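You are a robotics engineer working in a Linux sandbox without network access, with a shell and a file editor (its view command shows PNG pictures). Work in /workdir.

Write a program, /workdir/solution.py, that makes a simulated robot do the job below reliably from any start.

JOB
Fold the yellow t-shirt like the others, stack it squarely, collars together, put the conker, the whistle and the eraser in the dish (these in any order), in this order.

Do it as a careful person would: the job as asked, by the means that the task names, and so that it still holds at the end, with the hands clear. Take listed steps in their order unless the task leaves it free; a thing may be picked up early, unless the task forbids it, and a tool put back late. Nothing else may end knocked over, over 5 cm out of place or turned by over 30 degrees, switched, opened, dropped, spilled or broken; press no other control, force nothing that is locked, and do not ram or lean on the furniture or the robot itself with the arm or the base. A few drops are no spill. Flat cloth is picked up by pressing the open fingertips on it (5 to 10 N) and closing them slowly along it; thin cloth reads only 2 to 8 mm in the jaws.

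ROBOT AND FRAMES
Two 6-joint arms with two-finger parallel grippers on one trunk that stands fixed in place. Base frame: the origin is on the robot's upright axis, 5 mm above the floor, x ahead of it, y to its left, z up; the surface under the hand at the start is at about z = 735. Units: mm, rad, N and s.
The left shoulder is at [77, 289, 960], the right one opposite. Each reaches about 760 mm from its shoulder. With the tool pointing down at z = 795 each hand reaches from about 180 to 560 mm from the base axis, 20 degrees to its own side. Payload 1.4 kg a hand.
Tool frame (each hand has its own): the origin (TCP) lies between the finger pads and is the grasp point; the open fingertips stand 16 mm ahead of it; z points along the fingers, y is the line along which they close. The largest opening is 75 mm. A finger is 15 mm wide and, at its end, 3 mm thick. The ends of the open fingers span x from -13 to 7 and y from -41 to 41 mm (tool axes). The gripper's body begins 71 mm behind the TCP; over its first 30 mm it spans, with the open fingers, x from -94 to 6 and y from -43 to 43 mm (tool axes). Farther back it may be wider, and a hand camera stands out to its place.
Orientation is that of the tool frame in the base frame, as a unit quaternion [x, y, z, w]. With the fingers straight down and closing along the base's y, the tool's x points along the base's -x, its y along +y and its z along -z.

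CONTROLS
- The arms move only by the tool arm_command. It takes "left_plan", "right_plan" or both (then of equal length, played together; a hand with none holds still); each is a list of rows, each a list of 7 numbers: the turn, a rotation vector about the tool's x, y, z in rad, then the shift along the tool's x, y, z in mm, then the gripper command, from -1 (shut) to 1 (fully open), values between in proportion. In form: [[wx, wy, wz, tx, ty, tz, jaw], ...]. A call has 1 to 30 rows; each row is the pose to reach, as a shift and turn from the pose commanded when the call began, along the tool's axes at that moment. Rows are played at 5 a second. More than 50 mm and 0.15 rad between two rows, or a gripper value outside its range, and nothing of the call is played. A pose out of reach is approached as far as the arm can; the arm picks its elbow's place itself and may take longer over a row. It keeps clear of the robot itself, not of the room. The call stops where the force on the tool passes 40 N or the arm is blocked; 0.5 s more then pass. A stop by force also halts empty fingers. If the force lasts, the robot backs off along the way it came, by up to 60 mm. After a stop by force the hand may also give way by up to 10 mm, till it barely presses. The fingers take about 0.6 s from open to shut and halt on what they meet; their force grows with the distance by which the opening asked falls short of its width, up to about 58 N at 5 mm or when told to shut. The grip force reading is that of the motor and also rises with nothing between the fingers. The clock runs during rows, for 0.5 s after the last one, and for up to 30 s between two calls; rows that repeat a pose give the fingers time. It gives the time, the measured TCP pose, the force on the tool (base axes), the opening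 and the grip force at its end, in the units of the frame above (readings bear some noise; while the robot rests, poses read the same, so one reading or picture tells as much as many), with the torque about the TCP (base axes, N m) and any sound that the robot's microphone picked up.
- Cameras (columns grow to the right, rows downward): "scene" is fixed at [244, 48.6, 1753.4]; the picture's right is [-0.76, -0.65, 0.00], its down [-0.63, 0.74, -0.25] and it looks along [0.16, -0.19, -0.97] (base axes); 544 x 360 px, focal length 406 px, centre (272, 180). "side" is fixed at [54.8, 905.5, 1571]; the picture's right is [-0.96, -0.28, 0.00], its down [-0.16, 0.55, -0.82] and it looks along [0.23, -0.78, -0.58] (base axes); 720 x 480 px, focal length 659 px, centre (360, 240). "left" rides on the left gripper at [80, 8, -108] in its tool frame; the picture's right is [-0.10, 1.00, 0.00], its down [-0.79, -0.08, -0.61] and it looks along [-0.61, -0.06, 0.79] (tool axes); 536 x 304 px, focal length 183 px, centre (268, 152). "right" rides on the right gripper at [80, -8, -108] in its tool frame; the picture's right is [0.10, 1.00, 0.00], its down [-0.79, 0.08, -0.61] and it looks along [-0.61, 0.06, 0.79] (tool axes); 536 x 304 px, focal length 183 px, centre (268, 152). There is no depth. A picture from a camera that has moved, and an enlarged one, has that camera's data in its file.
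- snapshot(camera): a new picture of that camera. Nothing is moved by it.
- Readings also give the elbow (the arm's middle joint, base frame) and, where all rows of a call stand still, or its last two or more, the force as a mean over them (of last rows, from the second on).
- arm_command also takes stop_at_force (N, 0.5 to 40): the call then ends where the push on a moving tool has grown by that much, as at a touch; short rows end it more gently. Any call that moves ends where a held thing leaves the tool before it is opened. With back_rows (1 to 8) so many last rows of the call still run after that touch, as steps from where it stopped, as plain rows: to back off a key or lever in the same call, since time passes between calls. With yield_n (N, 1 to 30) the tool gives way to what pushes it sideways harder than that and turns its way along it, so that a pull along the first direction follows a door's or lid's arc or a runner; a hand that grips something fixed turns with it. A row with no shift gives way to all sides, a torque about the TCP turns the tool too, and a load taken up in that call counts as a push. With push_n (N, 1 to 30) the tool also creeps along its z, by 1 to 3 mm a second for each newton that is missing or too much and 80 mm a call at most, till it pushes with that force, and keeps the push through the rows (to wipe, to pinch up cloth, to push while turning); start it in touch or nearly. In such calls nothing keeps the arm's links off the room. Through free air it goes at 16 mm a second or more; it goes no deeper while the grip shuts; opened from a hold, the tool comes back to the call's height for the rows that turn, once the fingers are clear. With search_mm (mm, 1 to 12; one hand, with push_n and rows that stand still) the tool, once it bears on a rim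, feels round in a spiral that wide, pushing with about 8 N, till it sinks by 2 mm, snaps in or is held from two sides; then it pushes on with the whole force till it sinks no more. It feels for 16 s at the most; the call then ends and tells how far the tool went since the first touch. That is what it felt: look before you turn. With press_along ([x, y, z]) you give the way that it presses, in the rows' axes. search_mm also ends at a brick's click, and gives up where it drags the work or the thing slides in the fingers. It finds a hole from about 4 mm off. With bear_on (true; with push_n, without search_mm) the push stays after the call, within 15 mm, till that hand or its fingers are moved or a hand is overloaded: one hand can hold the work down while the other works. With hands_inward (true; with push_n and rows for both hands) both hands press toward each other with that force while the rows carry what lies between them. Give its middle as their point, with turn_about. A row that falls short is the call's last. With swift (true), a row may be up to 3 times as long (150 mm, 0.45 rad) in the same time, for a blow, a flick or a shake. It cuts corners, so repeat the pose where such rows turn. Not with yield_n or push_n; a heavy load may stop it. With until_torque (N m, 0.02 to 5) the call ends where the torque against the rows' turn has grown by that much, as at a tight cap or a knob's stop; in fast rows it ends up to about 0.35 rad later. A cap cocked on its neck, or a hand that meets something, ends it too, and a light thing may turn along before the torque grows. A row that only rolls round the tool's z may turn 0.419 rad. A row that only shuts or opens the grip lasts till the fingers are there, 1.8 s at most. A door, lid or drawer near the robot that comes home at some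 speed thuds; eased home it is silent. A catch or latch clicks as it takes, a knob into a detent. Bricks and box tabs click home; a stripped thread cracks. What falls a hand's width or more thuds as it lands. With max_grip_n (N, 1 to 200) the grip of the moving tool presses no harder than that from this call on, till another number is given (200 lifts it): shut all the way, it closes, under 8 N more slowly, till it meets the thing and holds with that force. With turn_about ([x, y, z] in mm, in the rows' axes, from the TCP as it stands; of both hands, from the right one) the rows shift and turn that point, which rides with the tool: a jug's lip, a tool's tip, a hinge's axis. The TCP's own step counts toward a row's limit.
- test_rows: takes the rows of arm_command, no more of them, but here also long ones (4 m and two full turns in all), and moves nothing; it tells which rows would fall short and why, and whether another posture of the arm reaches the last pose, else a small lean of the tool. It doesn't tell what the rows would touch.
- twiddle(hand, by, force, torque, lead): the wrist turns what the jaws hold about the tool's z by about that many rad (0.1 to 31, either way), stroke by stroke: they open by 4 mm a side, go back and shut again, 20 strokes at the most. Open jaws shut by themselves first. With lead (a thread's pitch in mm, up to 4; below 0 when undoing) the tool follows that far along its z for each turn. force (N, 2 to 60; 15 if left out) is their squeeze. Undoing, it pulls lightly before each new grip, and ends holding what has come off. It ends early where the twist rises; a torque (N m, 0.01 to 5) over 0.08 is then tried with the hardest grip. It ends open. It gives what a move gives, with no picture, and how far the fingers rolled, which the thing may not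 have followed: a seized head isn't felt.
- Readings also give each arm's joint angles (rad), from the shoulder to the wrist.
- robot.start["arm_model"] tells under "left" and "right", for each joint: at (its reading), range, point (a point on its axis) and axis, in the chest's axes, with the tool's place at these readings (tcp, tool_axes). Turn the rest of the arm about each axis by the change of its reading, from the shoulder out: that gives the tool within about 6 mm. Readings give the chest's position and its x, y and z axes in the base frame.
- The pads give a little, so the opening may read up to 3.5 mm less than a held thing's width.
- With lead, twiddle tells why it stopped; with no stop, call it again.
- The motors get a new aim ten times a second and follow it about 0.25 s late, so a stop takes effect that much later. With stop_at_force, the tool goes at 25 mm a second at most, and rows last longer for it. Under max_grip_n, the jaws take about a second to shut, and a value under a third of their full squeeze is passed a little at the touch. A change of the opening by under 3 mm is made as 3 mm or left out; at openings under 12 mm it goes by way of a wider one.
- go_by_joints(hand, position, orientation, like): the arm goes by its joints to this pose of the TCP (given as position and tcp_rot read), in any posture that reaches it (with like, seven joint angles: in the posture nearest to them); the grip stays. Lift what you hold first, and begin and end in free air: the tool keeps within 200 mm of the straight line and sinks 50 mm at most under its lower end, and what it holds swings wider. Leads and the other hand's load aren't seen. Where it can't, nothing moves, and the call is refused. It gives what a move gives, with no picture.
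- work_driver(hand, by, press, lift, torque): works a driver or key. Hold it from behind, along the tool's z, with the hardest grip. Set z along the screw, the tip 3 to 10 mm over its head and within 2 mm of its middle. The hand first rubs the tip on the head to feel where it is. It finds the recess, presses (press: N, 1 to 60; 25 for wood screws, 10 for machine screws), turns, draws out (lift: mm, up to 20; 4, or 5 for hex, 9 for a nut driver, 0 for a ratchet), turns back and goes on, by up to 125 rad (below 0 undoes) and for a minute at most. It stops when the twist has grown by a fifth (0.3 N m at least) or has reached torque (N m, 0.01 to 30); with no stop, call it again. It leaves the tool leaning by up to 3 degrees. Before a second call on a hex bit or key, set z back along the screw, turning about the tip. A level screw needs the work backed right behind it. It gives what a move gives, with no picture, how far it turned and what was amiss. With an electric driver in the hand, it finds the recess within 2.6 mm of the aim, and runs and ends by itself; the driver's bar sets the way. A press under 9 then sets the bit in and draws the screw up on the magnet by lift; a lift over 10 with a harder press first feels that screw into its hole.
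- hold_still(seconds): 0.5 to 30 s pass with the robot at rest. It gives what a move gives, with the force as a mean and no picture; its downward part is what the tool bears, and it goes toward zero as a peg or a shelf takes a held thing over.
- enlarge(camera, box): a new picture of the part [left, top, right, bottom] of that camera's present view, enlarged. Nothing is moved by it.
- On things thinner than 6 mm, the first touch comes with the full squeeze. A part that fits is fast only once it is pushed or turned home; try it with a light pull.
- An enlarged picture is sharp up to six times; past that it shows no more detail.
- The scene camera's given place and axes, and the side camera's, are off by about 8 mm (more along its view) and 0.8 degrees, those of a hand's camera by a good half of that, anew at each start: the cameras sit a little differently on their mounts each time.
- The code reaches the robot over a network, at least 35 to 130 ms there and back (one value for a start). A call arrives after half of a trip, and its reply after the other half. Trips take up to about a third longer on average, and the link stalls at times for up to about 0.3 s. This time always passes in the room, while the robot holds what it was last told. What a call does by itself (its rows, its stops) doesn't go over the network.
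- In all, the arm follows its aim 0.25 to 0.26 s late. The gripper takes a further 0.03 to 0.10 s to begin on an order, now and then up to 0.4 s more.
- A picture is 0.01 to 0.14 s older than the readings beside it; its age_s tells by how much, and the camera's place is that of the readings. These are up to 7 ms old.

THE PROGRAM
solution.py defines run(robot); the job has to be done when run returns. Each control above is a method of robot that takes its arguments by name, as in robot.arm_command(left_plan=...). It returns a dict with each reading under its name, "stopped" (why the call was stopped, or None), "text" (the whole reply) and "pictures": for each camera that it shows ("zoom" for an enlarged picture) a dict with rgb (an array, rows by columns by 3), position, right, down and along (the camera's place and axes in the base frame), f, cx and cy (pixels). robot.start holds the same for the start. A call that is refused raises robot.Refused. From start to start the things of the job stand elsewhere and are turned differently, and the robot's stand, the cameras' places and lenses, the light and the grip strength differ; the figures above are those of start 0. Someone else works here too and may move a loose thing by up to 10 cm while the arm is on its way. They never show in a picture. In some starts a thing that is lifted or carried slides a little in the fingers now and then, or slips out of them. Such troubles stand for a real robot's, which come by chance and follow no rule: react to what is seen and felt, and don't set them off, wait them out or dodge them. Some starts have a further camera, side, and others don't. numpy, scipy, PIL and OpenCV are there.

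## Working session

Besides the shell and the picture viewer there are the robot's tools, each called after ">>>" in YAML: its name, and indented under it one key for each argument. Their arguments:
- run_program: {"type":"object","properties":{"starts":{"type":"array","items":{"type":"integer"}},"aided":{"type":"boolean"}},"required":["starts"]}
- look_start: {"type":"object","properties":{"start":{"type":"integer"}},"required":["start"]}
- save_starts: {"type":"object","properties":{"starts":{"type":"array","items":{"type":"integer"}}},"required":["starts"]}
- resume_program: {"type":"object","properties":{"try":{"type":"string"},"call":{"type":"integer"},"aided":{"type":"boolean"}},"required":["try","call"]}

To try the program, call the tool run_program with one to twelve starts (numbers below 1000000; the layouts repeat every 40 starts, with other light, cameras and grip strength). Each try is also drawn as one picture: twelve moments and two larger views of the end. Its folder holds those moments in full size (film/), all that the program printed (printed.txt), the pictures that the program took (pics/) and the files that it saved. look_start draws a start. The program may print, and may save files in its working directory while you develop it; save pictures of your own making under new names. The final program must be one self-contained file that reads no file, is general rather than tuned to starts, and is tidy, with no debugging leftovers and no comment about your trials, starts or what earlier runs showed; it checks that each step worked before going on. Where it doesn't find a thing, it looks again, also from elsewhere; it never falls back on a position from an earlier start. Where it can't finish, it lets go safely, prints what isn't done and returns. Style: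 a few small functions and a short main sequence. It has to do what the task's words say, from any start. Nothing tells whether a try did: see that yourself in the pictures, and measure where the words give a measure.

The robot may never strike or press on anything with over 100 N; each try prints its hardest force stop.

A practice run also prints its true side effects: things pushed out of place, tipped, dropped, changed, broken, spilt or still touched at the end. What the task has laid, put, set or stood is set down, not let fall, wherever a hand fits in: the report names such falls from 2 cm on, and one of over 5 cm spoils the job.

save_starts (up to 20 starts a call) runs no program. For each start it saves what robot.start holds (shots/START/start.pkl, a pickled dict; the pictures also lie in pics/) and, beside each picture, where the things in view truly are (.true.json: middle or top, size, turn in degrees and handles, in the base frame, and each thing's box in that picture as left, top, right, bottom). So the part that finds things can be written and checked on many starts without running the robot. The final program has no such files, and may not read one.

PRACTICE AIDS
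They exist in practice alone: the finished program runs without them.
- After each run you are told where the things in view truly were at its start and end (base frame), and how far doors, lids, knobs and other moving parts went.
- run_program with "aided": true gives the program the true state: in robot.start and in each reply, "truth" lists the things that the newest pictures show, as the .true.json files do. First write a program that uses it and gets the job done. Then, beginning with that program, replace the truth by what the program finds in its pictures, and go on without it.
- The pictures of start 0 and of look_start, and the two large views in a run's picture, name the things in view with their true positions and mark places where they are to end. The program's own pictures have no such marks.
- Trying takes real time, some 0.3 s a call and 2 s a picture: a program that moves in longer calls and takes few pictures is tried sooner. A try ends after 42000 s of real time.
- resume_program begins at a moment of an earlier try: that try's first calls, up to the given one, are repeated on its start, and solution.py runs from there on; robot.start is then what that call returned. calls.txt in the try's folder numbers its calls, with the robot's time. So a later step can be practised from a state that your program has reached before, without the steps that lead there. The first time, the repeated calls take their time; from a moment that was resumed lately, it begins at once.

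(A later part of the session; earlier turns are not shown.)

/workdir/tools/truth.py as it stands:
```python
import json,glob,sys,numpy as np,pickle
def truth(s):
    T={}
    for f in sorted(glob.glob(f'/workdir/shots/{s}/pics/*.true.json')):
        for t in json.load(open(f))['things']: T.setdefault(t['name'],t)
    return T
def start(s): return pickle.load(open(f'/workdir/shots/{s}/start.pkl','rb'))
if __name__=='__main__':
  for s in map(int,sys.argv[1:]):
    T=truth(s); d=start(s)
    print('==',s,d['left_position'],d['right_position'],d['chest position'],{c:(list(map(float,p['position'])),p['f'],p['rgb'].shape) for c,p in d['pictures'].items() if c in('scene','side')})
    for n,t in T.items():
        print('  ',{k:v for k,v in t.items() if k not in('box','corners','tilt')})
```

```bash
cd /workdir && cat dev/p4.py dev/p5.py
```

```text
# ---------------------------------------------------------------- what else is on the table

def rectangle(length, width):
    return mirrored([(-length / 2, width / 2), (length / 2, width / 2)])


Kind = namedtuple("Kind", "length width height colour")
PILE = Kind(222, 180, 62, "green")
DISH = Kind(125, 105, 28, "dish")
DISH_LINES = {("dish", "ground"): dotted(rectangle(DISH.length, DISH.width), DISH.height - 2)}
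DISH_FLOOR = 4.0
THING_COUNT = 3
THING_HEIGHT = 22.0
GRASP_HEIGHT = 4.0
TRUNK_FRONT = 172.0


class Scene:
    """What has been seen on the table: the pile, the dish and the small things."""

    def __init__(self, robot):
        self.body = Body(robot)
        self.eyes = Eyes(self.body)
        self.height, self.pile_height = TABLE_HEIGHT, PILE.height
        self.pile = self.dish = None
        self.things, self.grasps_tried = [], []

    def find(self, picture, kind):
        """The frame, on the table, of the pile or the dish; None if the picture doesn't show it whole."""
        for blob in picture.blobs(kind.colour, self.height + 0.85 * kind.height):
            if abs(blob.length - kind.length) < 22 and abs(blob.width - kind.width) < 22:
                return Frame(blob.frame.at(0, 0, -0.85 * kind.height), blob.frame.heading)
        return None

    def find_things(self, picture):
        """The brown, red and pink patches that lie in the dish, or near it with table all round them."""
        bare, ring = picture.mask("table") | picture.mask("dish"), 38 * RING[None]
        near = [blob for blob in picture.blobs("warm", self.height + THING_HEIGHT / 2)
                if blob.width > 12 and 20 < blob.length < 150 and distance(blob.core, self.dish.origin) < 480]
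        return [blob._replace(points=thinned(blob.points, 4)) for blob in near
                if self.in_dish(blob) or blob.length < 105 and picture.sample(bare, blob.core + ring).mean() > 0.25]

    def in_dish(self, thing):
        return np.all(np.abs(self.dish.local(thing.core)[:2]) < [DISH.length / 2, DISH.width / 2])

    def loose(self):
        return [thing for thing in self.things if not self.in_dish(thing)]

    def room_round(self, point):
        return min((distance(point, thing.core) for thing in self.things), default=np.inf)

    def note(self, picture):
        self.pile = self.find(picture, PILE) or self.pile
        self.dish = self.find(picture, DISH) or self.dish
        return self.pile and self.dish

    def survey(self, expected=0):
        """Look over the table; from the hands too if the pile, the dish or so many loose things aren't seen."""
        park(self.body)
        if not any(map(self.note, chain([self.eyes.look("scene")], look_round(self.eyes, HANDS[::-1])))):
            raise Trouble("the pile or the dish is not to be seen")
        park(self.body)
        close = self.eyes.close_up(self.dish.origin + [60, 130, 0], 330)
        self.note(close)
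        self.things = []
        for picture in chain([close], look_round(self.eyes, HANDS[::-1])):
            self.things += [thing for thing in self.find_things(picture) if self.room_round(thing.core) > 25]
            if len(self.loose()) >= expected or len(self.things) >= THING_COUNT:
                break
        park(self.body)

    def obstacles(self):
        """Points on top of what a hand must not touch."""
        top = np.array(list(product(np.linspace(-0.5, 0.5, 13), np.linspace(-0.5, 0.5, 11), [1])))
        pile = self.pile.world(top * [PILE.length + 20, PILE.width + 30, self.pile_height])
        dish = self.dish.world(dotted(rectangle(DISH.length - 6, DISH.width - 6), DISH.height)[::5])
        return np.vstack([pile, dish, *(thing.points + THING_HEIGHT / 2 * UP for thing in self.things)])


class Floor(Chart):
    """How far each place on the table is from its edge, and from all on it but the small things and the shirt."""

    def __init__(self, scene, shirt):
        super().__init__(Frame(np.array([500.0, 50.0, scene.height]), 0.0), 400, 550, 2.0)
        free = np.uint8(self.share(scene.eyes.look("scene"), "table") > 0.5)
        cv2.fillPoly(free, [self.cells(shirt.world(dotted(SHIRT, 0)))], 1)
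        for thing in scene.things:
            cv2.circle(free, self.cells(thing.frame.origin).tolist(), 15, 1, -1)
        self.room = self.step * cv2.distanceTransform(np.uint8(shrunk(grown(free, 4), 4)), cv2.DIST_L2, 5)

    def room_at(self, points):
        column, row = self.cells(points).T
        return self.room[row, column]


def clearance(pose, obstacles, held=()):
    """How far the hand, and the points it holds, keep from the trunk, the obstacles and all under them."""
    half = pose.jaw / 2
    one_side = [(-2, half, -4, 6), (-8, half + 4, -25, 10), (-22, half + 12, -55, 20),
                (-84, 15, -102, 18), (-84, 45, -102, 18), (-48, 45, -102, 18), (-12, 45, -102, 18)]
    balls = np.array([*one_side, *np.multiply(one_side, [1, -1, 1, 1]), (*BOOM, 30), *((*point, 1) for point in held)])
    centres = pose.tip + balls[:, :3] @ pose.axes.T
    apart = centres[:, None] - obstacles
    apart[..., 2] = np.maximum(apart[..., 2], 0)
    return (np.minimum(np.sqrt((apart**2).sum(axis=2).min(axis=1)), centres[:, 0] - TRUNK_FRONT) - balls[:, 3]).min()


def best(options, otherwise):
    """The choice with the highest merit, of (merit, choice) pairs."""
    if not options:
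        raise Trouble(otherwise)
    return max(options, key=lambda option: option[0])[1]


def lowest(axes):
    """How far over a surface the fingertips must stay for the hand's camera to clear it."""
    return max(46 - (axes @ BOOM)[2], 0)


def let_go(scene):
    """Lower what the hands hold, open them and lift them clear."""
    body = scene.body
    holding = [arm for arm in body.arms.values() if arm.jaw == 0 and arm.gap > EMPTY]
    if holding:
        with_cloth = body.left.jaw == body.right.jaw == 0
        near_pile = with_cloth and any(distance(arm.tip[:2], scene.pile.origin[:2]) < 280 for arm in holding)
        height = scene.height + 10 + near_pile * scene.pile_height
        with suppress(Trouble):
            body.glide(80, **{arm.hand: arm.above(arm.goal, min(height + lowest(arm.goal.axes) - arm.tip[2], 0))
                              for arm in holding})
    for hand, arm in body.arms.items():
        with suppress(Trouble):
            body.glide(**{hand: [arm.goal._replace(jaw=min(arm.gap + 15, OPEN), press=0.0)] * 2})
    with suppress(Trouble):
        body.glide(**{hand: arm.above(arm.goal, np.clip(950 - arm.tip[2], 0, 130)) for hand, arm in body.arms.items()})


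# ---------------------------------------------------------------- moving the small things

def plan_grasp(scene, thing, handicaps):
    """The arm, pose and tilt for taking a thing at its thickest place; a grasp that has failed is avoided."""
    obstacles, options = scene.obstacles(), []
    tried = [pose.axes for pose in scene.grasps_tried if distance(pose.tip, thing.core) < 25]
    for hand, heading in product(handicaps, thing.frame.heading + np.arange(0, 360, 15)):
        arm, frame = scene.body.arms[hand], Frame(thing.core, heading)
        along, across, _ = frame.local(thing.points).T
        band = across[abs(along) < abs(along).min() + 9]
        tip = frame.at(-2, (band.max() + band.min()) / 2, GRASP_HEIGHT - THING_HEIGHT / 2)
        unfit = handicaps[hand] + np.ptp(band) / 3 + np.ptp(across) / 6
        unfit += 5 * sum(axes[:, 1] @ level(heading + 90) > 0.8 for axes in tried)
        for tilt, off_trunk, spare in product((0, 10, -10, 20, -20, 30, 37), (0, 12, 24), (36, 20)):
            axes = turn([0, np.radians(off_trunk), 0]) @ tool_axes(heading, tilt)
            if arm.reaches(tip, axes, 0.12) and lowest(axes) < GRASP_HEIGHT:
                pose = Pose(tip, axes, min(np.ptp(band) + spare, OPEN))
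                room = min(clearance(pose._replace(jaw=jaw), obstacles) for jaw in (pose.jaw, np.ptp(band)))
                awkward = abs(tilt) / 10 + off_trunk / 2 + abs(arm.solve(tip, axes)[5] - arm.joints[5])
                options.append((min(room, 2 * room, 10) + spare / 5 - unfit - awkward, (arm, pose, tilt)))
    return best(options, "a small thing is out of reach")


def see_again(scene, thing, hand):
    """The thing as a hand sees it; as it was known, if from there it runs together with another."""
    apart = [(distance(other.points, thing.core).min(), other) for other in scene.find_things(scene.eyes.look(hand))]
    seen = best([(-gap, other) for gap, other in apart if gap < 15], "a small thing is no longer where it was")
    return thing if seen.length + seen.width > thing.length + thing.width + 35 else seen


def approach(scene, thing, handicaps):
    """Bring a hand over a thing and look at it from there: (the thing as now seen, arm, grasp, tilt)."""
    body = scene.body
    arm, pose, tilt = plan_grasp(scene, thing, handicaps)
    scene.grasps_tried.append(pose)
    get_ready(body, [arm.hand])
    for _ in range(3):
        body.swing(**{arm.hand: arm.above(pose, 140)})
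        body.glide(**{arm.hand: arm.above(pose, 55)})
        thing = see_again(scene, thing, arm.hand)
        hovering, (_, pose, tilt) = pose, plan_grasp(scene, thing, {arm.hand: 0})
        if np.linalg.norm(turn_of(pose.axes @ hovering.axes.T)) < 0.8:
            break
        body.glide(**{arm.hand: arm.above(hovering, 140)})
    else:
        body.swing(**{arm.hand: arm.above(pose, 140)})
    return thing, arm, pose, tilt


def take(scene, thing, handicaps):
    """Grasp a thing with the hand that suits best after its handicap: (arm, tilt, the thing in the tool's axes)."""
    scene.things = [other for other in scene.things if other is not thing]
    thing, arm, pose, tilt = approach(scene, thing, handicaps)
    shut = pose._replace(jaw=0)
    scene.body.glide(80, **{arm.hand: [arm.above(pose, 40), *arm.landing(pose), pose, pose, shut, shut]})
    if arm.gap < THIN:
        raise Trouble("the fingers missed a small thing")
    reached = arm.tip if distance(arm.tip, pose.tip) > 7 else pose.tip
    return arm, tilt, (thinned(thing.points, 6) - reached) @ pose.axes


def plan_setting(scene, arm, tilt, held, spots):
    """The pose that sets what is held on one of the spots, given as (point, merit), where there is room."""
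    middle = (held.min(axis=0) + held.max(axis=0)) / 2
    obstacles, options = scene.obstacles(), []
    spots = sorted(((point, merit + np.interp(scene.room_round(point), (0, 25, 65), (-70, 0, 20)))
                    for point, merit in spots), key=lambda spot: spot[1])
    for (point, merit), angle, more in product(spots[-20:], range(0, 360, 15), (0, 12, -12, 24)):
        axes = tool_axes(scene.dish.heading + angle, tilt + more)
        pose = Pose(point + THING_HEIGHT / 2 * UP - axes @ middle, axes, arm.gap + 10)
        if tilt + more < 38 and arm.reaches(pose.tip, axes, 0.12):
            awkward = abs(more) / 6 + np.ptp(held @ axes.T @ level(scene.dish.heading + 90)) / 3
            options.append((min(clearance(pose, obstacles, held), 8) + merit - awkward, pose))
    return best(options, "no place for a small thing is in reach")


def carry_over(scene, arm, end, held):
    """Carry what is held to above a pose, no higher than needed to clear all that is on the way."""
    obstacles = scene.obstacles()
    tips = np.linspace(np.r_[arm.goal.tip[:2], end.tip[2]], end.tip, 16)
    joints = np.linspace(arm.joints, arm.solve(end.tip, end.axes), 16) + arm.offsets
    way = [Pose(tip, forward(arm.hand, own)[1], 0) for tip, own in zip(tips, joints)]
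    for height in (40, 60, 85, 110, 135):
        raised = [arm.above(pose, height) for pose in way]
        if min(clearance(pose._replace(jaw=arm.gap), obstacles, held) for pose in raised) > 14:
            break
    scene.body.glide(100, **{arm.hand: [raised[0], *raised]})
    if arm.gap < THIN:
        raise Trouble("a small thing slipped out of the fingers")


def set_down(body, arm, pose):
    shut = pose._replace(jaw=0)
    down = [arm.above(shut, 36), *arm.landing(shut), shut, shut._replace(press=1.5)]
    body.glide(70, **{arm.hand: [*down, pose, pose, pose, arm.above(pose, 50)]})
    body.glide(**{arm.hand: arm.above(pose, 140)})


def dish_spots(dish, thing):
    """Places in the dish with their merits: long things go best side by side at one end, a round one at the other."""
    dish, is_long = Frame(dish.origin, dish.heading % 180), thing.length > 1.4 * thing.width
    slots = [(-21, -19, is_long), (-21, 19, is_long), (31, 0, not is_long)]
    return [(dish.at(along + ahead, left + aside, DISH_FLOOR), 28 * suits - np.hypot(ahead, aside) / 3)
            for (along, left, suits), ahead, aside in product(slots, (-4, 0, 4), (-4, 0, 4))]


def set_in_dish(scene, arm, tilt, held, spots):
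    """Carry what is held over the dish, see from there where the dish is, and set it in."""
    pose = plan_setting(scene, arm, tilt, held, spots)
    for _ in range(3):
        carry_over(scene, arm, pose, held)
        was, scene.dish = scene.dish, relocate([scene.eyes.look(arm.hand)], DISH_LINES, scene.dish) or scene.dish
        shift = scene.dish.world(was.local(pose.tip)) - pose.tip
        moved = np.linalg.norm(shift) > 35  # less is taken for the cameras' error, and split between them
        pose = arm.leaned(pose.tip + (shift if moved else shift / 2), pose.axes, pose.jaw)
        if not moved:
            break
    set_down(scene.body, arm, pose)


def set_on_table(scene, arm, tilt, held, spots):
    pose = plan_setting(scene, arm, tilt, held, [spot for spot in spots if arm.stretch(spot[0]) < 560])
    carry_over(scene, arm, pose, held)
    set_down(scene.body, arm, pose)


@contextmanager
def attempt(scene):
    """A move of a small thing; if it goes wrong, the hands let go, so that it can be tried again."""
    try:
        yield
    except Trouble as trouble:
        print("Trying again, as", trouble)
        let_go(scene)


def fill_dish(scene, free):
    """Put the small things in the dish, looking anew after each; a hand too far from it passes them on."""
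    handicaps = {hand: 15 * (arm.stretch(scene.dish.origin) > 520) for hand, arm in scene.body.arms.items()}
    passing_spots = [(free.at(*shift), 0) for shift in product((-40, 0, 40), repeat=2)]
    placed = 0
    for count in range(12):
        scene.survey(THING_COUNT - placed)
        loose = sorted(scene.loose(), key=lambda thing: distance(thing.core, scene.dish.origin))
        if not loose:
            break
        thing = loose[(count - placed) % len(loose)]
        with attempt(scene):
            arm, tilt, held = take(scene, thing, handicaps)
            if handicaps[arm.hand]:
                set_on_table(scene, arm, tilt, held, passing_spots)
            else:
                set_in_dish(scene, arm, tilt, held, dish_spots(scene.dish, thing))
                placed += 1
    else:
        scene.survey()
    if scene.loose() or max(placed, len(scene.things)) < THING_COUNT:
        raise Trouble("not all of them are seen to lie in it")
```

```bash
cd /workdir && cat dev/p1.py dev/p2.py dev/p3.py
```

```text
"""Fold the yellow t-shirt, stack it on the pile, then put the three small things in the dish.

Units are mm, N and s; headings and tilts are in degrees. A hand's place is that of its fingertips.
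"""
from collections import namedtuple
from contextlib import contextmanager, suppress
from itertools import chain, product

import cv2
import numpy as np
from scipy.spatial import cKDTree
from scipy.spatial.transform import Rotation


class Trouble(Exception):
    """A step could not be done."""


# ---------------------------------------------------------------- arms

HANDS = ("left", "right")
SIDE = {"left": 1, "right": -1}
MOUNT = {hand: np.array([60.0, 300.0 * side, 960.0]) for hand, side in SIDE.items()}
UP = np.array([0.0, 0.0, 1.0])
TIP = np.array([4.0, 0.0, 16.0])  # the fingertips, from the TCP in the tool's axes
BOOM = np.array([76.0, 0.0, -124.0])  # the hand's camera, from the fingertips
OPEN = 75.0
EMPTY, THIN = 0.8, 4.0  # shut jaws read more than this with cloth, and with a small thing, in them
JOINT_MIN = np.array([-2.5, -1.5, 0.5, -1.5, 0.08, -2.02])
JOINT_MAX = np.array([2.5, 2.0, 3.0, 1.5, 3.06, 2.02])
JOINT_LAG = np.radians([0.22, 0.9, 0.58, 0.62, 0.48, 0.4])  # friction makes a joint trail by this
JOINT_STIFFNESS = np.array([80e3, 80e3, 80e3, 10e3, 10e3, 10e3])  # N mm / rad

Pose = namedtuple("Pose", "tip axes jaw press", defaults=(None, 0.0))


def unit(vector):
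    return vector / np.linalg.norm(vector)


def distance(one, other):
    return np.linalg.norm(one - other, axis=-1)


def turn(vector):
    return Rotation.from_rotvec(vector).as_matrix()


def turn_of(matrix):
    return Rotation.from_matrix(matrix).as_rotvec()


def level(heading):
    return np.array([np.cos(np.radians(heading)), np.sin(np.radians(heading)), 0.0])


def heading_of(vector):
    return np.degrees(np.arctan2(vector[1], vector[0]))


def tool_axes(heading, tilt=0.0):
    """Fingers down, leaning by tilt toward heading, and closing across it."""
    return turn(UP * np.radians(heading)) @ turn([0, -np.radians(tilt), 0]) @ np.diag([-1.0, 1.0, -1.0])


def forward(hand, joints):
    """The fingertips, the tool's axes and the Jacobian at these six joint angles."""
    side = SIDE[hand]
    links = [(0, 0, 0), (20, 0, 0), (0, 0, 264), (245, 0, 60), (74, 0, 0), (0, 0, 0)]
    hinges = np.array([(0, 0, -side), (0, 1, 0), (0, 1, 0), (0, 1, 0), (0, 0, side), (-side, 0, 0)])
    place, frame, places, pins = MOUNT[hand], np.eye(3), [], []
    for link, hinge, angle in zip(links, hinges, joints - np.pi / 2 * np.array([0, 0, 1, 0, 1, 0])):
        place = place + frame @ link
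        places.append(place)
        pins.append(frame @ hinge)
        frame = frame @ turn(hinge * angle)
    axes = frame @ [[0, 0, 1], [0, 1, 0], [-1, 0, 0]]
    tip = place + axes @ (TIP + [44, 0, 166.3])
    return tip, axes, np.vstack([np.cross(pins, tip - np.array(places)).T, np.transpose(pins)])


def inverse(hand, tip, axes):
    """The joint angles for a pose; one out of reach gives angles outside the joints' ranges."""
    wrist = tip - axes @ (TIP + [44, 0, 166.3]) - MOUNT[hand]
    out, fingers = unit(wrist * [1, 1, 0]), axes[:, 2]
    swivel = np.arcsin(np.clip(fingers @ np.cross(UP, out), -1, 1))
    pitch = (np.arctan2(fingers @ out, fingers[2]) + 1) % (2 * np.pi) - 1
    ahead, above = wrist @ out - 20 - 74 * np.sin(pitch), wrist[2] - 74 * np.cos(pitch)
    upper, fore = 264.0, 252.2
    bend = np.arccos(np.clip((ahead**2 + above**2 - upper**2 - fore**2) / (2 * upper * fore), -1, 1))
    shoulder = np.arctan2(ahead, above) - np.arctan2(fore * np.sin(bend), upper + fore * np.cos(bend))
    elbow = bend + np.arctan2(60, 245)
    unrolled = np.cos(pitch) * out - np.sin(pitch) * UP
    roll = np.arctan2(np.cross(unrolled, axes[:, 0]) @ fingers, unrolled @ axes[:, 0])
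    side = SIDE[hand]
    return np.array([-side * np.arctan2(out[1], out[0]), shoulder, elbow, pitch - shoulder - elbow,
                     np.pi / 2 + side * swivel, -side * roll])


class Arm:
    """One arm: where it is sent, and how far its joints and its camera are off their readings."""

    def __init__(self, hand, readings):
        self.hand = hand
        self.offsets = np.zeros(6)
        self.lag = np.zeros(6)
        self.jaw = readings[hand + "_finger_gap"]
        self.read(readings)
        self.halt()

    def halt(self):
        self.command, self.joints, self.press = (self.tcp, self.tcp_axes), self.measured, 0.0

    def read(self, readings):
        self.measured = np.delete(readings[self.hand + "_joint angles"], 2)
        self.tcp = np.array(readings[self.hand + "_position"], float)
        self.tcp_axes = Rotation.from_quat(readings[self.hand + "_tcp_rot"]).as_matrix()
        self.gap = readings[self.hand + "_finger_gap"]

    @property
    def goal(self):
        return Pose(*forward(self.hand, self.joints + self.offsets)[:2], self.jaw, self.press)

    @property
    def tip(self):
        return forward(self.hand, self.measured + self.offsets)[0]

    def bearing(self, point):
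        return heading_of(point - MOUNT[self.hand])

    def stretch(self, point):
        return np.linalg.norm((point - MOUNT[self.hand])[:2])

    def solve(self, tip, axes):
        return inverse(self.hand, tip, axes) - self.offsets

    def reaches(self, tip, axes, spare=0.05):
        joints = self.solve(tip, axes)
        return bool(np.all(joints > JOINT_MIN + spare) and np.all(joints < JOINT_MAX - spare))

    def leaned(self, tip, axes, jaw=None, by=0):
        """The pose with the tool leaned outward by an angle, or as near to that as the reach allows."""
        for angle in sorted(range(-60, 102, 2), key=lambda angle: abs(angle - by)):
            leaning = turn(level(self.bearing(tip) - 90) * np.radians(angle)) @ axes
            if self.reaches(tip, leaning, 0.08):
                return Pose(tip, leaning, jaw)
        raise Trouble(f"the {self.hand} hand cannot reach {np.round(tip)}")

    def above(self, pose, height):
        return self.leaned(pose.tip + height * UP, pose.axes, pose.jaw)

    def landing(self, pose):
        """The last poses on the way down to a pose, close together so that it is reached gently."""
        return [self.above(pose, height) for height in (14, 8, 3)]

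    def straight(self, start, end, count):
        """Steps (six joints, jaw, press) along a straight line."""
        twist, steps = turn_of(end.axes @ start.axes.T), []
        for part in np.arange(1, count + 1) / count:
            tip, jaw, press = (start[k] + part * (end[k] - start[k]) for k in (0, 2, 3))
            axes = turn(part * twist) @ start.axes
            if not self.reaches(tip, axes, 0.0):
                axes = self.leaned(tip, axes).axes
            steps.append(np.r_[self.solve(tip, axes), jaw, press])
        return steps

    def commands(self, steps):
        """For each step the TCP pose to command, which makes up for friction and adds the press."""
        joints, lag, commands = self.joints, self.lag, []
        for step in steps:
            lag = np.clip(lag + np.clip((step[:6] - joints) / 0.006, -1, 1), -1, 1)
            joints = step[:6]
            give = -forward(self.hand, joints)[2][2] * step[7] / JOINT_STIFFNESS
            aim = np.clip(joints + lag * JOINT_LAG + give, JOINT_MIN, JOINT_MAX)
            tip, axes, _ = forward(self.hand, aim)
            commands.append((tip - axes @ TIP, axes, lag, step))
        return commands

    def rows(self, commands):
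        origin, frame = self.command
        return [np.r_[turn_of(frame.T @ axes), frame.T @ (tcp - origin),
                      np.clip(2 * step[6] / OPEN - 1, -1, 1)].tolist() for tcp, axes, _, step in commands]

    def sent(self, command):
        *self.command, self.lag, step = command
        self.joints, self.jaw, self.press = step[:6], step[6], step[7]


class Body:
    """Both arms, moved together."""

    def __init__(self, robot):
        self.robot = robot
        self.arms = {hand: Arm(hand, robot.start) for hand in HANDS}
        self.left, self.right = self.arms.values()

    def read(self, readings):
        for arm in self.arms.values():
            arm.read(readings)

    def glide(self, speed=120.0, **paths):
        """Move each named hand straight through its poses (one, or a list), in step with the other."""
        paths = {hand: path if isinstance(path, list) else [path] for hand, path in paths.items()}
        last = {hand: self.arms[hand].goal for hand in paths}
        steps = {hand: [] for hand in paths}
        for poses in zip(*paths.values()):
            ends = {hand: pose if pose.jaw is not None else pose._replace(jaw=last[hand].jaw)
                    for hand, pose in zip(paths, poses)}
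            seconds = max(max(np.linalg.norm(end.tip - last[hand].tip) / speed, abs(end.press - last[hand].press) / 12,
                              np.linalg.norm(turn_of(end.axes @ last[hand].axes.T)) / 0.6)
                          for hand, end in ends.items())
            for hand, end in ends.items():
                steps[hand] += self.arms[hand].straight(last[hand], end, int(5 * seconds) + 1)
            last = ends
        self.play(steps)

    def follow(self, speed, *pairs):
        """Move both hands through pairs of poses."""
        self.glide(speed, **{hand: [pair[hand] for pair in pairs] for hand in HANDS})

    def swing(self, **poses):
        """Move each named hand to a pose by its joints, through free air."""
        spans = {}
        for hand, pose in poses.items():
            arm = self.arms[hand]
            if np.linalg.norm(arm.tip - arm.goal.tip) > 25:
                self.regain(arm)
            jaw = arm.jaw if pose.jaw is None else pose.jaw
            spans[hand] = np.r_[arm.joints, arm.jaw, 0], np.r_[arm.solve(pose.tip, pose.axes), jaw, 0]
        count = max(int(np.abs(end - start)[:6].max() / 0.1) + 1 for start, end in spans.values())
        self.play({hand: np.linspace(*span, count + 1)[1:] for hand, span in spans.items()})

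    def play(self, steps):
        """Play joint steps, halving any that is too long for one row."""
        arms = [self.arms[hand] for hand in steps]
        steps = [[np.r_[arm.joints, arm.jaw, arm.press], *steps[arm.hand]] for arm in arms]
        for _ in range(8):
            commands = [arm.commands(own[1:]) for arm, own in zip(arms, steps)]
            too_long = {k for arm, own in zip(arms, commands) for k, (a, b) in enumerate(zip([arm.command] + own, own))
                        if np.linalg.norm(b[0] - a[0]) > 48 or np.linalg.norm(turn_of(b[1] @ a[1].T)) > 0.14}
            if not too_long:
                break
            for k in sorted(too_long, reverse=True):
                for own in steps:
                    own.insert(k + 1, (own[k] + own[k + 1]) / 2)
        for first in range(0, len(commands[0]), 30):
            self.send(arms, [own[first:first + 30] for own in commands])

    def send(self, arms, commands):
        reply = self.robot.arm_command(**{arm.hand + "_plan": arm.rows(own) for arm, own in zip(arms, commands)})
        self.read(reply)
        for arm, own in zip(arms, commands):
            arm.sent(own[-1])
            if reply["stopped"]:
                arm.halt()
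        if reply["stopped"]:
            raise Trouble(f"a move {reply['stopped']}")
        for arm in arms:
            if any(key.startswith(arm.hand + " hand out of reach") for key in reply):
                short = distance(arm.tip, arm.goal.tip)
                self.regain(arm)
                if short > 25:
                    raise Trouble(f"the {arm.hand} hand fell short of its goal")

    def regain(self, arm):
        """Give an arm whose commanded pose is in doubt a known one again: the pose that it is in."""
        with suppress(self.robot.Refused):
            reply = self.robot.go_by_joints(hand=arm.hand, position=arm.tcp.tolist(),
                                            orientation=Rotation.from_matrix(arm.tcp_axes).as_quat().tolist(),
                                            like=np.insert(arm.measured, 2, 0).tolist())
            arm.halt()
            self.read(reply)


# ---------------------------------------------------------------- pictures

class Frame(namedtuple("Frame", "origin heading")):
    """A level frame: along its heading, to the left of it, and up."""

    def at(self, along, left, up=0.0):
        return self.world([along, left, up])

    def world(self, points):
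        return self.origin + points @ turn(UP * np.radians(self.heading)).T

    def local(self, points):
        return (points - self.origin) @ turn(UP * np.radians(self.heading))

    def toward(self, other, count):
        """Evenly spaced frames from this one to the other."""
        return list(map(Frame, *(np.linspace(first, last, count) for first, last in zip(self, other))))


Blob = namedtuple("Blob", "frame length width points core")
RING = np.array([level(heading) for heading in range(0, 360, 10)])

# Tests on log(red / green), log(blue / green) and log(green), each taken against the table top's.
COLOURS = {
    "table": lambda r, b, v: (abs(r) < 0.055) & (abs(b) < 0.06),
    "ground": lambda r, b, v: COLOURS["table"](r, b, v) | (abs(r - 0.1) < 0.1) & (v > -0.1),
    "yellow": lambda r, b, v: (abs(r - 0.21) < 0.13) & (b < -0.33),
    "print": lambda r, b, v: (r > 0.5) & (b < -0.12),
    "green": lambda r, b, v: (r < -0.03) & (r > -0.3) & (b < -0.15),
    "dish": lambda r, b, v: (r < -0.13) & (abs(b + 0.03) < 0.09),
    "warm": lambda r, b, v: (r > 0.24 + np.clip(v, -0.8, 0) / 20) & (b > -0.3),
}


def grown(mask, by):
    return cv2.dilate(mask.astype(np.uint8), np.ones((2 * by + 1, 2 * by + 1), np.uint8)) > 0


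def shrunk(mask, by):
    return ~grown(~mask, by)


def thinned(points, step):
    cell = [step, step, 0.5]
    return np.unique(np.round(points / cell), axis=0) * cell


def log_colour(rgb):
    red, green, blue = np.log(cv2.GaussianBlur(np.float32(rgb), (0, 0), 0.8) + 2).transpose(2, 0, 1)
    return np.dstack([red - green, blue - green, green])


def table_colour(rgb):
    """The table top's colour in this camera, told from the greys by its distance to the shirt's yellow."""
    colour = log_colour(rgb).reshape(-1, 3)
    r, b, _ = colour.T
    yellow = (b < -0.29) & (abs(r - 0.1) < 0.12)
    expected = np.median(r[yellow]) - 0.2 if yellow.sum() > 300 else -0.1
    table = (abs(r - expected) < 0.06) & (abs(b - 0.05) < 0.1)
    return np.median(colour[table], axis=0) if table.sum() > 300 else np.array([-0.1, 0.05, 4.9])


class Picture(namedtuple("Picture", "camera joints rgb colour position axes focal centre")):
    """A picture and its camera; the columns of axes are the picture's right, down and depth."""

    def mask(self, name):
        return COLOURS[name](*self.colour.transpose(2, 0, 1))

    def moved(self, error):
        return self._replace(position=self.position + self.axes @ error[:3], axes=self.axes @ turn(error[3:]))

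    def project(self, points):
        seen = (points - self.position) @ self.axes
< truncated lines 348-365 >
...zeros_like(mask), cv2.convexHull(patch), 1)
            inside = cv2.drawContours(hull & ~table, [patch], 0, 1, -1)
            points = self.cast(np.argwhere(inside)[:, ::-1] + 0.5, height)
            depth = cv2.distanceTransform(inside, cv2.DIST_L2, 5)[inside > 0]
            middle, (length, width), angle = cv2.minAreaRect(np.float32(points[:, :2]))
            heading = (angle + 90 * (length < width) + 90) % 180 - 90
            yield Blob(Frame(np.r_[middle, height], heading), max(length, width), min(length, width),
                       points, np.average(points, axis=0, weights=depth**4))

    def border(self, inner, outer):
        """Pixels, to a fraction, where the colour is halfway between two neighbouring regions."""
        image = cv2.GaussianBlur(np.float32(self.rgb), (0, 0), 0.7)
        masks = [shrunk(self.mask(name), 1) for name in (inner, outer)]
        one, other = (cv2.GaussianBlur(image * mask[..., None], (0, 0), 2)
                      / (cv2.GaussianBlur(np.float32(mask), (0, 0), 2)[..., None] + 1e-9) for mask in masks)
        side = ((image - (one + other) / 2) * (one - other)).sum(-1)
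        near = (grown(masks[0], 5) & grown(masks[1], 5))[:-1, :-1]
        here, found = side[:-1, :-1], []
        for beside, step in ((side[:-1, 1:], (1, 0)), (side[1:, :-1], (0, 1))):
            crossing = near & (here * beside < 0)
            part = here[crossing] / (here - beside)[crossing]
            found.append(np.argwhere(crossing)[:, ::-1] + 0.5 + np.outer(part, step))
        return np.vstack(found)


class Eyes:
    """Takes pictures, and corrects their cameras' places by what has been learnt of their errors."""

    def __init__(self, body):
        self.body = body
        self.errors = {camera: np.zeros(6) for camera in ("scene", *HANDS)}
        self.table = {}

    def take(self, camera, box=None):
        robot, arm = self.body.robot, self.body.arms.get(camera)
        data = (robot.enlarge(camera=camera, box=box)["pictures"]["zoom"] if box
                else robot.snapshot(camera=camera)["pictures"][camera])
        if camera not in self.table:
            self.table[camera] = table_colour(data["rgb"])
        axes = Rotation.from_matrix(np.transpose([data["right"], data["down"], data["along"]])).as_matrix()
        return Picture(camera, arm and arm.measured, data["rgb"], log_colour(data["rgb"]) - self.table[camera],
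                       np.array(data["position"], float), axes, data["f"], np.array([data["cx"], data["cy"]]))

    def corrected(self, picture):
        if picture.camera in HANDS:
            read_tip, read_axes, _ = forward(picture.camera, picture.joints)
            tip, axes, _ = forward(picture.camera, picture.joints + self.body.arms[picture.camera].offsets)
            twist = axes @ read_axes.T
            picture = picture._replace(position=tip + twist @ (picture.position - read_tip), axes=twist @ picture.axes)
        return picture.moved(self.errors[picture.camera])

    def look(self, camera, box=None):
        return self.corrected(self.take(camera, box))

    def close_up(self, point, reach):
        """An enlarged picture from the scene camera of what lies within reach of a point."""
        wide = self.look("scene")
        pixels = np.clip(wide.project(point + reach * RING), 0, wide.rgb.shape[1::-1])
        return self.look("scene", np.int32([*pixels.min(axis=0), *pixels.max(axis=0)]).tolist())


class Chart:
    """A level grid round a frame's origin, on which pictures are laid out as seen from above."""

    def __init__(self, frame, reach_along, reach_left, step):
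        self.frame, self.step, self.corner = frame, step, -np.array([reach_along, reach_left])
        along, left = np.meshgrid(np.arange(-reach_along, reach_along, step), np.arange(-reach_left, reach_left, step))
        self.points = frame.world(np.dstack([along, left, np.zeros_like(along)]))

    def share(self, picture, name):
        return picture.sample(picture.mask(name), self.points)

    def cells(self, points):
        cells = (self.frame.local(points)[..., :2] - self.corner) / self.step
        return np.int32(np.clip(cells, 0, np.array(self.points.shape[1::-1]) - 1))

    def places(self, cells):
        """The base-frame points of cells given as (column, row)."""
        flat = self.corner + np.reshape(cells, (-1, 2)) * self.step
        return self.frame.world(np.c_[flat, np.zeros(len(flat))])


# ---------------------------------------------------------------- the spread shirt as a gauge

def mirrored(half):
    return np.vstack([half, np.array(half)[::-1] * [1, -1]])


def dotted(outline, height):
    corners = np.c_[outline, np.full(len(outline), height)]
    return np.vstack([np.linspace(a, b, int(np.linalg.norm(b - a)) + 1, endpoint=False)
                      for a, b in zip(corners, np.roll(corners, -1, axis=0))])


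# The shirt's pattern from the middle of its hem: toward the collar, and to the left.
SHIRT = mirrored([(0, 166.5), (264, 167), (247.5, 204), (337, 260), (347, 254), (400, 163), (409, 143),
                  (440, 65), (453, 54), (443, 45), (438, 30), (436, 10)])
APPLE = mirrored([(289 + 44.7 * np.sin(a), 18 + 27 * np.cos(a)) for a in np.radians(range(-130, 131, 10))])
SHIRT_LINES = {("yellow", "table"): dotted(SHIRT, 2.5), ("print", "yellow"): dotted(APPLE, 3.5)}
FINGER_ENDS = np.array([[1.5, -38.8, 0], [1.5, 38.8, 0]])  # of the open hand, from the fingertips' middle
TABLE_HEIGHT = 740.0  # roughly


def spot_shirt(pictures):
    """Roughly where the spread shirt lies, or None."""
    chart = Chart(Frame(np.array([550.0, 200.0, TABLE_HEIGHT]), 0.0), 600, 750, 5.0)
    evidence = np.clip(sum(chart.share(p, "yellow") - chart.share(p, "table") for p in pictures), -1, 1)
    matches = []
    for heading in range(-40, 41, 2):
        hem = Frame(-225 * level(heading), heading)
        outline = np.int32(hem.world(dotted(SHIRT, 0))[:, :2] / chart.step + 70.5)
        inside = cv2.fillPoly(np.zeros((140, 140), np.float32), [outline], 1)
        _, score, _, cell = cv2.minMaxLoc(cv2.matchTemplate(evidence, 2 * inside - grown(inside, 6), cv2.TM_CCORR))
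        matches.append((score / inside.sum(), heading, chart.places(np.add(cell, 70))[0] + hem.origin))
    score, heading, origin = max(matches, key=lambda match: match[0])
    return Frame(origin, heading) if score > 0.35 else None


def linearised(function, values):
    result = function(values)
    return result, np.array([function(values + nudge) - result for nudge in 1e-4 * np.eye(len(values))]) / 1e-4


def register(picture, shirt):
    """Where the camera must be for the shirt's lines to fall on those seen: (position, axes, covariance)."""
    lines = [(picture.border(*colours), shirt.world(dots)) for colours, dots in SHIRT_LINES.items()]
    error, prior = np.zeros(6), np.diag(np.repeat([30.0, 0.1], 3) ** -2)
    for scale in (20, 20, 12, 8, 5, 3, 2, 1, 1, 1):
        camera, normal, gradient = picture.moved(error), prior.copy(), prior @ error
        for seen, dots in lines:
            pixels = camera.project(dots)
            apart, nearest = cKDTree(pixels).query(seen)
            seen, nearest = seen[apart < 4 * scale + 4], nearest[apart < 4 * scale + 4]
            across = (pixels[nearest] - pixels[nearest - 1])[:, ::-1] * [1, -1]
            across /= np.linalg.norm(across, axis=1, keepdims=True) + 1e-9
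            matched = dots[nearest]
            miss, slopes = linearised(lambda e: ((picture.moved(e).project(matched) - seen) * across).sum(1), error)
            weighted = slopes * 0.1 / (scale**2 + miss**2)
            normal += weighted @ slopes.T
            gradient += weighted @ miss
        error -= np.linalg.solve(normal, gradient)
    camera = picture.moved(error)
    return shirt.local(camera.position), turn(-UP * np.radians(shirt.heading)) @ camera.axes, np.linalg.inv(normal)


def finger_ends(picture):
    tip, axes, _ = forward(picture.camera, picture.joints)
    return tip + FINGER_ENDS @ axes.T


def see_finger_ends(pictures):
    """The pixels of the open fingers' ends: the tops of what is dark in all of one hand's pictures."""
    light, found = np.max([picture.rgb[..., 1] for picture in pictures], axis=0), []
    for column, row in np.int32(pictures[0].project(finger_ends(pictures[0]))):
        patch = cv2.resize(light[row - 22:row + 28, column - 22:column + 22], None, fx=4, fy=4)
        dark = np.uint8(patch < 0.6 * np.percentile(patch, 3) + 0.4 * np.median(patch))
        _, labels, sizes, _ = cv2.connectedComponentsWithStats(dark)
        rows, columns = np.nonzero(labels == 1 + np.argmax(sizes[1:, 4]))
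        found.append([column - 22 + (columns[rows < rows.min() + 6].mean() + 0.5) / 4, row - 22 + rows.min() / 4])
    return np.array(found)


def adjust(eyes, shirt, views):
    """Fit the shirt's place, the joints' offsets and the cameras' errors to the registered views."""
    arms = eyes.body.arms
    play = np.diag(np.repeat([1.5, 0.004], 3) ** 2)
    whiteners = [np.linalg.inv(np.linalg.cholesky(spread + play * (p.camera in HANDS))) for p, _, _, spread in views]
    own = [[view[0] for view in views if view[0].camera == hand] for hand in HANDS]
    fingers = [(pictures[-1], see_finger_ends(pictures)) for pictures in own if len(pictures) > 3]
    usual = {hand: forward(hand, inverse(hand, MOUNT[hand] + [320, 0, -100], tool_axes(0)))[2] for hand in HANDS}

    def adopt(values):
        eyes.errors = dict(zip(("scene", *HANDS), values[4:22].reshape(3, 6)))
        arms["left"].offsets, arms["right"].offsets = values[22:].reshape(2, 6)
        return Frame(values[:3], np.degrees(values[3]))

    def misfit(values):
        place = adopt(values)
        parts = [[(place.origin[2] - TABLE_HEIGHT) / 12]]
        parts += [error / np.repeat([8, 0.014], 3) * (1 + (camera in HANDS)) for camera, error in eyes.errors.items()]
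        parts += [usual[hand] @ arm.offsets / np.repeat([5, 0.05], 3) for hand, arm in arms.items()]
        parts += [(p.moved(eyes.errors[p.camera]).project(finger_ends(p)) - seen).ravel() for p, seen in fingers]
        for (picture, position, axes, _), whitener in zip(views, whiteners):
            camera = eyes.corrected(picture)
            parts.append(whitener @ np.r_[(place.world(position) - camera.position) @ camera.axes,
                                          turn_of(camera.axes.T @ turn(UP * values[3]) @ axes)])
        return np.concatenate(parts)

    guess = np.concatenate([shirt.origin, [np.radians(shirt.heading)], *eyes.errors.values(),
                            *(arm.offsets for arm in arms.values())])
    for tolerance in (30, 5, 3, 3):
        miss, slopes = linearised(misfit, guess)
        weighted = slopes / (1 + (miss / tolerance) ** 2)
        guess = guess - np.linalg.solve(weighted @ slopes.T, weighted @ miss)
    return adopt(guess)


def fit_outline(points, outlines, frame):
    """Shift and turn the frame till its dotted outlines lie on the points: (how many agree, frame)."""
    dots, along = np.vstack(outlines), np.vstack([line - np.roll(line, 1, axis=0) for line in outlines])
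    tree, normals = cKDTree(dots[:, :2]), np.cross(along, UP) / np.linalg.norm(along, axis=1, keepdims=True)
    for scale in (30, 30, 20, 12, 8, 5, 3, 3):
        local = frame.local(points)
        apart, nearest = tree.query(local[:, :2])
        miss = ((local - dots[nearest]) * normals[nearest]).sum(1)
        slopes = np.c_[normals[nearest, :2], np.cross(local, normals[nearest])[:, 2]].T
        weighted = slopes / (1 + (apart / scale) ** 2) ** 2
        ahead, left, angle = np.linalg.solve(weighted @ slopes.T + np.diag([1, 1, 1e4]), weighted @ miss)
        frame = Frame(frame.at(ahead, left), frame.heading + np.degrees(angle))
    return np.sum(apart < 6), frame


def relocate(pictures, lines, frame):
    """Where a pattern lies that is expected near this frame; None if too little of it is seen."""
    points = np.vstack([picture.cast(picture.border(*colours), frame.origin[2] + dots[0, 2])
                        for picture in pictures for colours, dots in lines.items()])
    dots = frame.world(np.vstack(list(lines.values())))
    points = thinned(points[cKDTree(dots).query(points)[0] < 110], 3)
    agreeing, frame = max((fit_outline(points, list(lines.values()), Frame(frame.at(*shift), frame.heading))
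                           for shift in product((0, -60, 60), repeat=2)), key=lambda fit: fit[0])
    return frame if agreeing > len(dots) / 12 else None


# ---------------------------------------------------------------- getting ready

def ready_pose(hand):
    return Pose(np.array([370.0, 330.0 * SIDE[hand], 995.0]), tool_axes(5 * SIDE[hand], 20))


def parked_pose(hand):
    return Pose(np.array([130.0, 620.0 * SIDE[hand], 995.0]), tool_axes(78 * SIDE[hand], 20))


def get_ready(body, hands=HANDS):
    body.swing(**{hand: ready_pose(hand) for hand in hands})


def park(body, hands=HANDS):
    """Take the hands out of the scene camera's view of the work."""
    hands = [hand for hand in hands if distance(body.arms[hand].tip, parked_pose(hand).tip) > 40]
    if hands:
        get_ready(body, hands)
        body.swing(**{hand: parked_pose(hand) for hand in hands})


def look_round(eyes, hands):
    """Pictures of the table from the hands, each held high at three places."""
    body = eyes.body
    for hand in hands:
        get_ready(body, [hand])
        for bearing in np.array([0, -25, -50]) * SIDE[hand]:
            tip = MOUNT[hand] + 380 * level(bearing) - 20 * UP
            body.swing(**{hand: body.arms[hand].leaned(tip, tool_axes(bearing, -15), OPEN)})
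            yield eyes.look(hand)
        park(body, [hand])


# Views of the spread shirt: the fingertips in its frame, then the tool's heading and tilt.
GAUGE_VIEWS = {
    "left": [(250, 0, 200, 0, 0), (120, 0, 150, 0, -15), (250, -100, 150, -30, 20),
             (330, -94, 60, 0, 40), (215, 0, 60, -60, 20), (215, 0, 60, 60, 0)],
    "right": [(100, -250, 200, 45, 20), (150, -330, 120, 0, 0), (150, -330, 120, 120, 0),
              (100, -250, 120, 70, 10), (215, -190, 90, 45, 40), (60, -110, 90, 75, 40)],
}


def calibrate(body, eyes):
    """Find the shirt, and learn from it how the arms and the cameras are off."""
    park(body)
    picture = eyes.take("scene")
    shirt = spot_shirt([picture]) or spot_shirt([picture, *look_round(eyes, HANDS)])
    if not shirt:
        raise Trouble("no spread yellow t-shirt is to be seen")
    views = [(picture, *register(picture, shirt))]
    for hand, arm in body.arms.items():
        get_ready(body, [hand])
        for count, (*place, heading, tilt) in enumerate(GAUGE_VIEWS[hand]):
            body.glide(240, **{hand: arm.leaned(shirt.at(*place), tool_axes(heading, tilt), OPEN)})
            picture = eyes.take(hand)
            views.append((picture, *register(picture, shirt)))
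            if count % 3 == 2:
                shirt = adjust(eyes, shirt, views)
        park(body, [hand])
    return shirt
```

```bash
cd /workdir && cat mk.sh && cat dev/e12.py && cat tools/hs.py && cat tools/ed.py && cat tools/top.py && python3 tools/hs.py 046
```

```text
#!/bin/bash
cd /workdir; cat dev/p1.py dev/p2.py dev/p[3-9].py dev/keys.py dev/x0.py "$@" > solution.py

def experiment(robot):
    scene=Scene(robot); shirt=calibrate(scene.body,scene.eyes); scene.height=shirt.origin[2]; scene.survey(3); X.pics=False
    def more(r,body,*a):
        if X.c==4 and not X.fake: report('b',zoom('scene',scene.pile.at(0,0,150),240,'Lb'),Frame(body.right.tip,scene.pile.heading))
    wrap('carry_cloth',None,more)
    place=make_room(scene,shirt); doubled=fold_across(scene,bring_near(scene,shirt),place); scene.survey()
    fold_onto_pile(scene,doubled); pat_flat(scene)
"""one line a run: pinch gaps, hem corners doubled / hanging / at the end, neck, top"""
import glob,re,sys,numpy as np
for d in sorted(glob.glob(f'runs/{sys.argv[1]}_start*/out.txt'),key=lambda d:int(d.split('start')[1][:-8])):
    s=open(d).read(); o=[d.split('start')[1][:-8],' '.join(h[0]+v for h,v in re.findall(r'PINCH (\w+) ([\d.]+)',s)[2:])]
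    for tag in('half','b','end'):
        m=re.search(rf'SHIRT {tag} corners (\[\[.*?\]\]) neck \[(.*?)\] top (\S+)',s)
        if m:
            C,n=eval(m[1]),np.array(m[2].split(),float)
            o+=[tag[0],[int(C[k][0]-n[0]) for k in(0,1)] if tag!='b' else C[1][1]]+(['hemL',C[0][1],'neck',int(n[0]),int(n[1]),'top',m[3]] if tag=='end' else [])
    F=re.findall(r'FINAL (.*)',s); o+=[re.sub(r'\.| (?= )','',F[-1])] if F else []
    print(*o,*re.findall(r'(?:Trouble|Error|Trying|Not done).*',s))
def sub(f,a,b,new):
    f='/workdir/dev/'+f+'.py'; s=open(f).read(); i=s.index(a); j=s.index(b,i) if b else len(s); open(f,'w').write(s[:i]+new+s[j:])
def rep(f,a,b):
    f='/workdir/dev/'+f+'.py'; s=open(f).read(); assert a in s,a; open(f,'w').write(s.replace(a,b))
"""rectified end pictures: tools/top.py RUN out.png [strip]"""
import sys,glob,pickle,cv2,json,numpy as np,re
sys.path[:0]=['/workdir/tools']
from truth import *
ims=[]
for d in sorted(glob.glob(f'/workdir/runs/{sys.argv[1]}_start*'),key=lambda d:int(d.split('start')[1])):
    try: im=cv2.imread(d+'/x_top.png'); im.shape
    except AttributeError: continue
    cv2.putText(im,d.split('start')[1],(4,18),0,.6,(255,255,255),2); ims.append(im)
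n=6
while len(ims)%n: ims.append(ims[0]*0)
cv2.imwrite(sys.argv[2],np.vstack([np.hstack(ims[i:i+n]) for i in range(0,len(ims),n)]))
20 l6.5 r5.1 h [-9, -14] b -42 e [-2, 8] hemL 32 neck 103 -4 top 97 [-96 -98] [122 106] [218 204]
21 l5.5 r6.5 h [-2, -13] b -9 e [10, 12] hemL 40 neck 96 -13 top 91 [-101 -99] [119 92] [220 191]
25 l4.8 r4.2 h [-9, -19] b 4 e [-2, -7] hemL 40 neck 103 -10 top 99 [-102 -88] [123 103] [225 191]
27 l4.5 r5.9 h [-8, -35] b -4 e [-10, -20] hemL 68 neck 122 26 top 97 [-102 -98] [119 105] [221 204]
28 l3.6 r4.9 h [8, 16] b -29 e [13, 19] hemL 75 neck 105 12 top 101 [-101 -104] [123 112] [225 216]
30 l7.7 r4.4 h [-3, -18] b -28 e [6, 26] hemL 28 neck 89 -11 top 96 [-104 -95] [116 94] [220 189]
32 l5.0 r5.4 h [9, -5] b -16 e [11, 17] hemL 39 neck 95 -15 top 95 [-106 -96] [114 102] [220 198]
34 l5.8 r4.8 h [-19, -16] b 2 e [-19, -17] hemL 48 neck 114 14 top 95 [-113 -90] [117 108] [230 198]
37 l4.7 r5.2 h [6, -26] b -33 e [9, 18] hemL 21 neck 95 -17 top 98 [-107 -99] [109 95] [216 195]
126 l3.5 r4.8 h [-3, -8] b -13 e [-9, 11] hemL 31 neck 113 -7 top 96 [-105 -98] [126 95] [230 193]
136 l4.6 r4.0 h [-3, -28] b 4 e [4, -10] hemL 39 neck 96 -7 top 97 [-105 -91] [115 93] [220 184]
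607 l5.2 r4.8 h [2, 1] b -8 e [5, 10] hemL 67 neck 106 4 top 100 [-104 -97] [118 100] [223 196]
```

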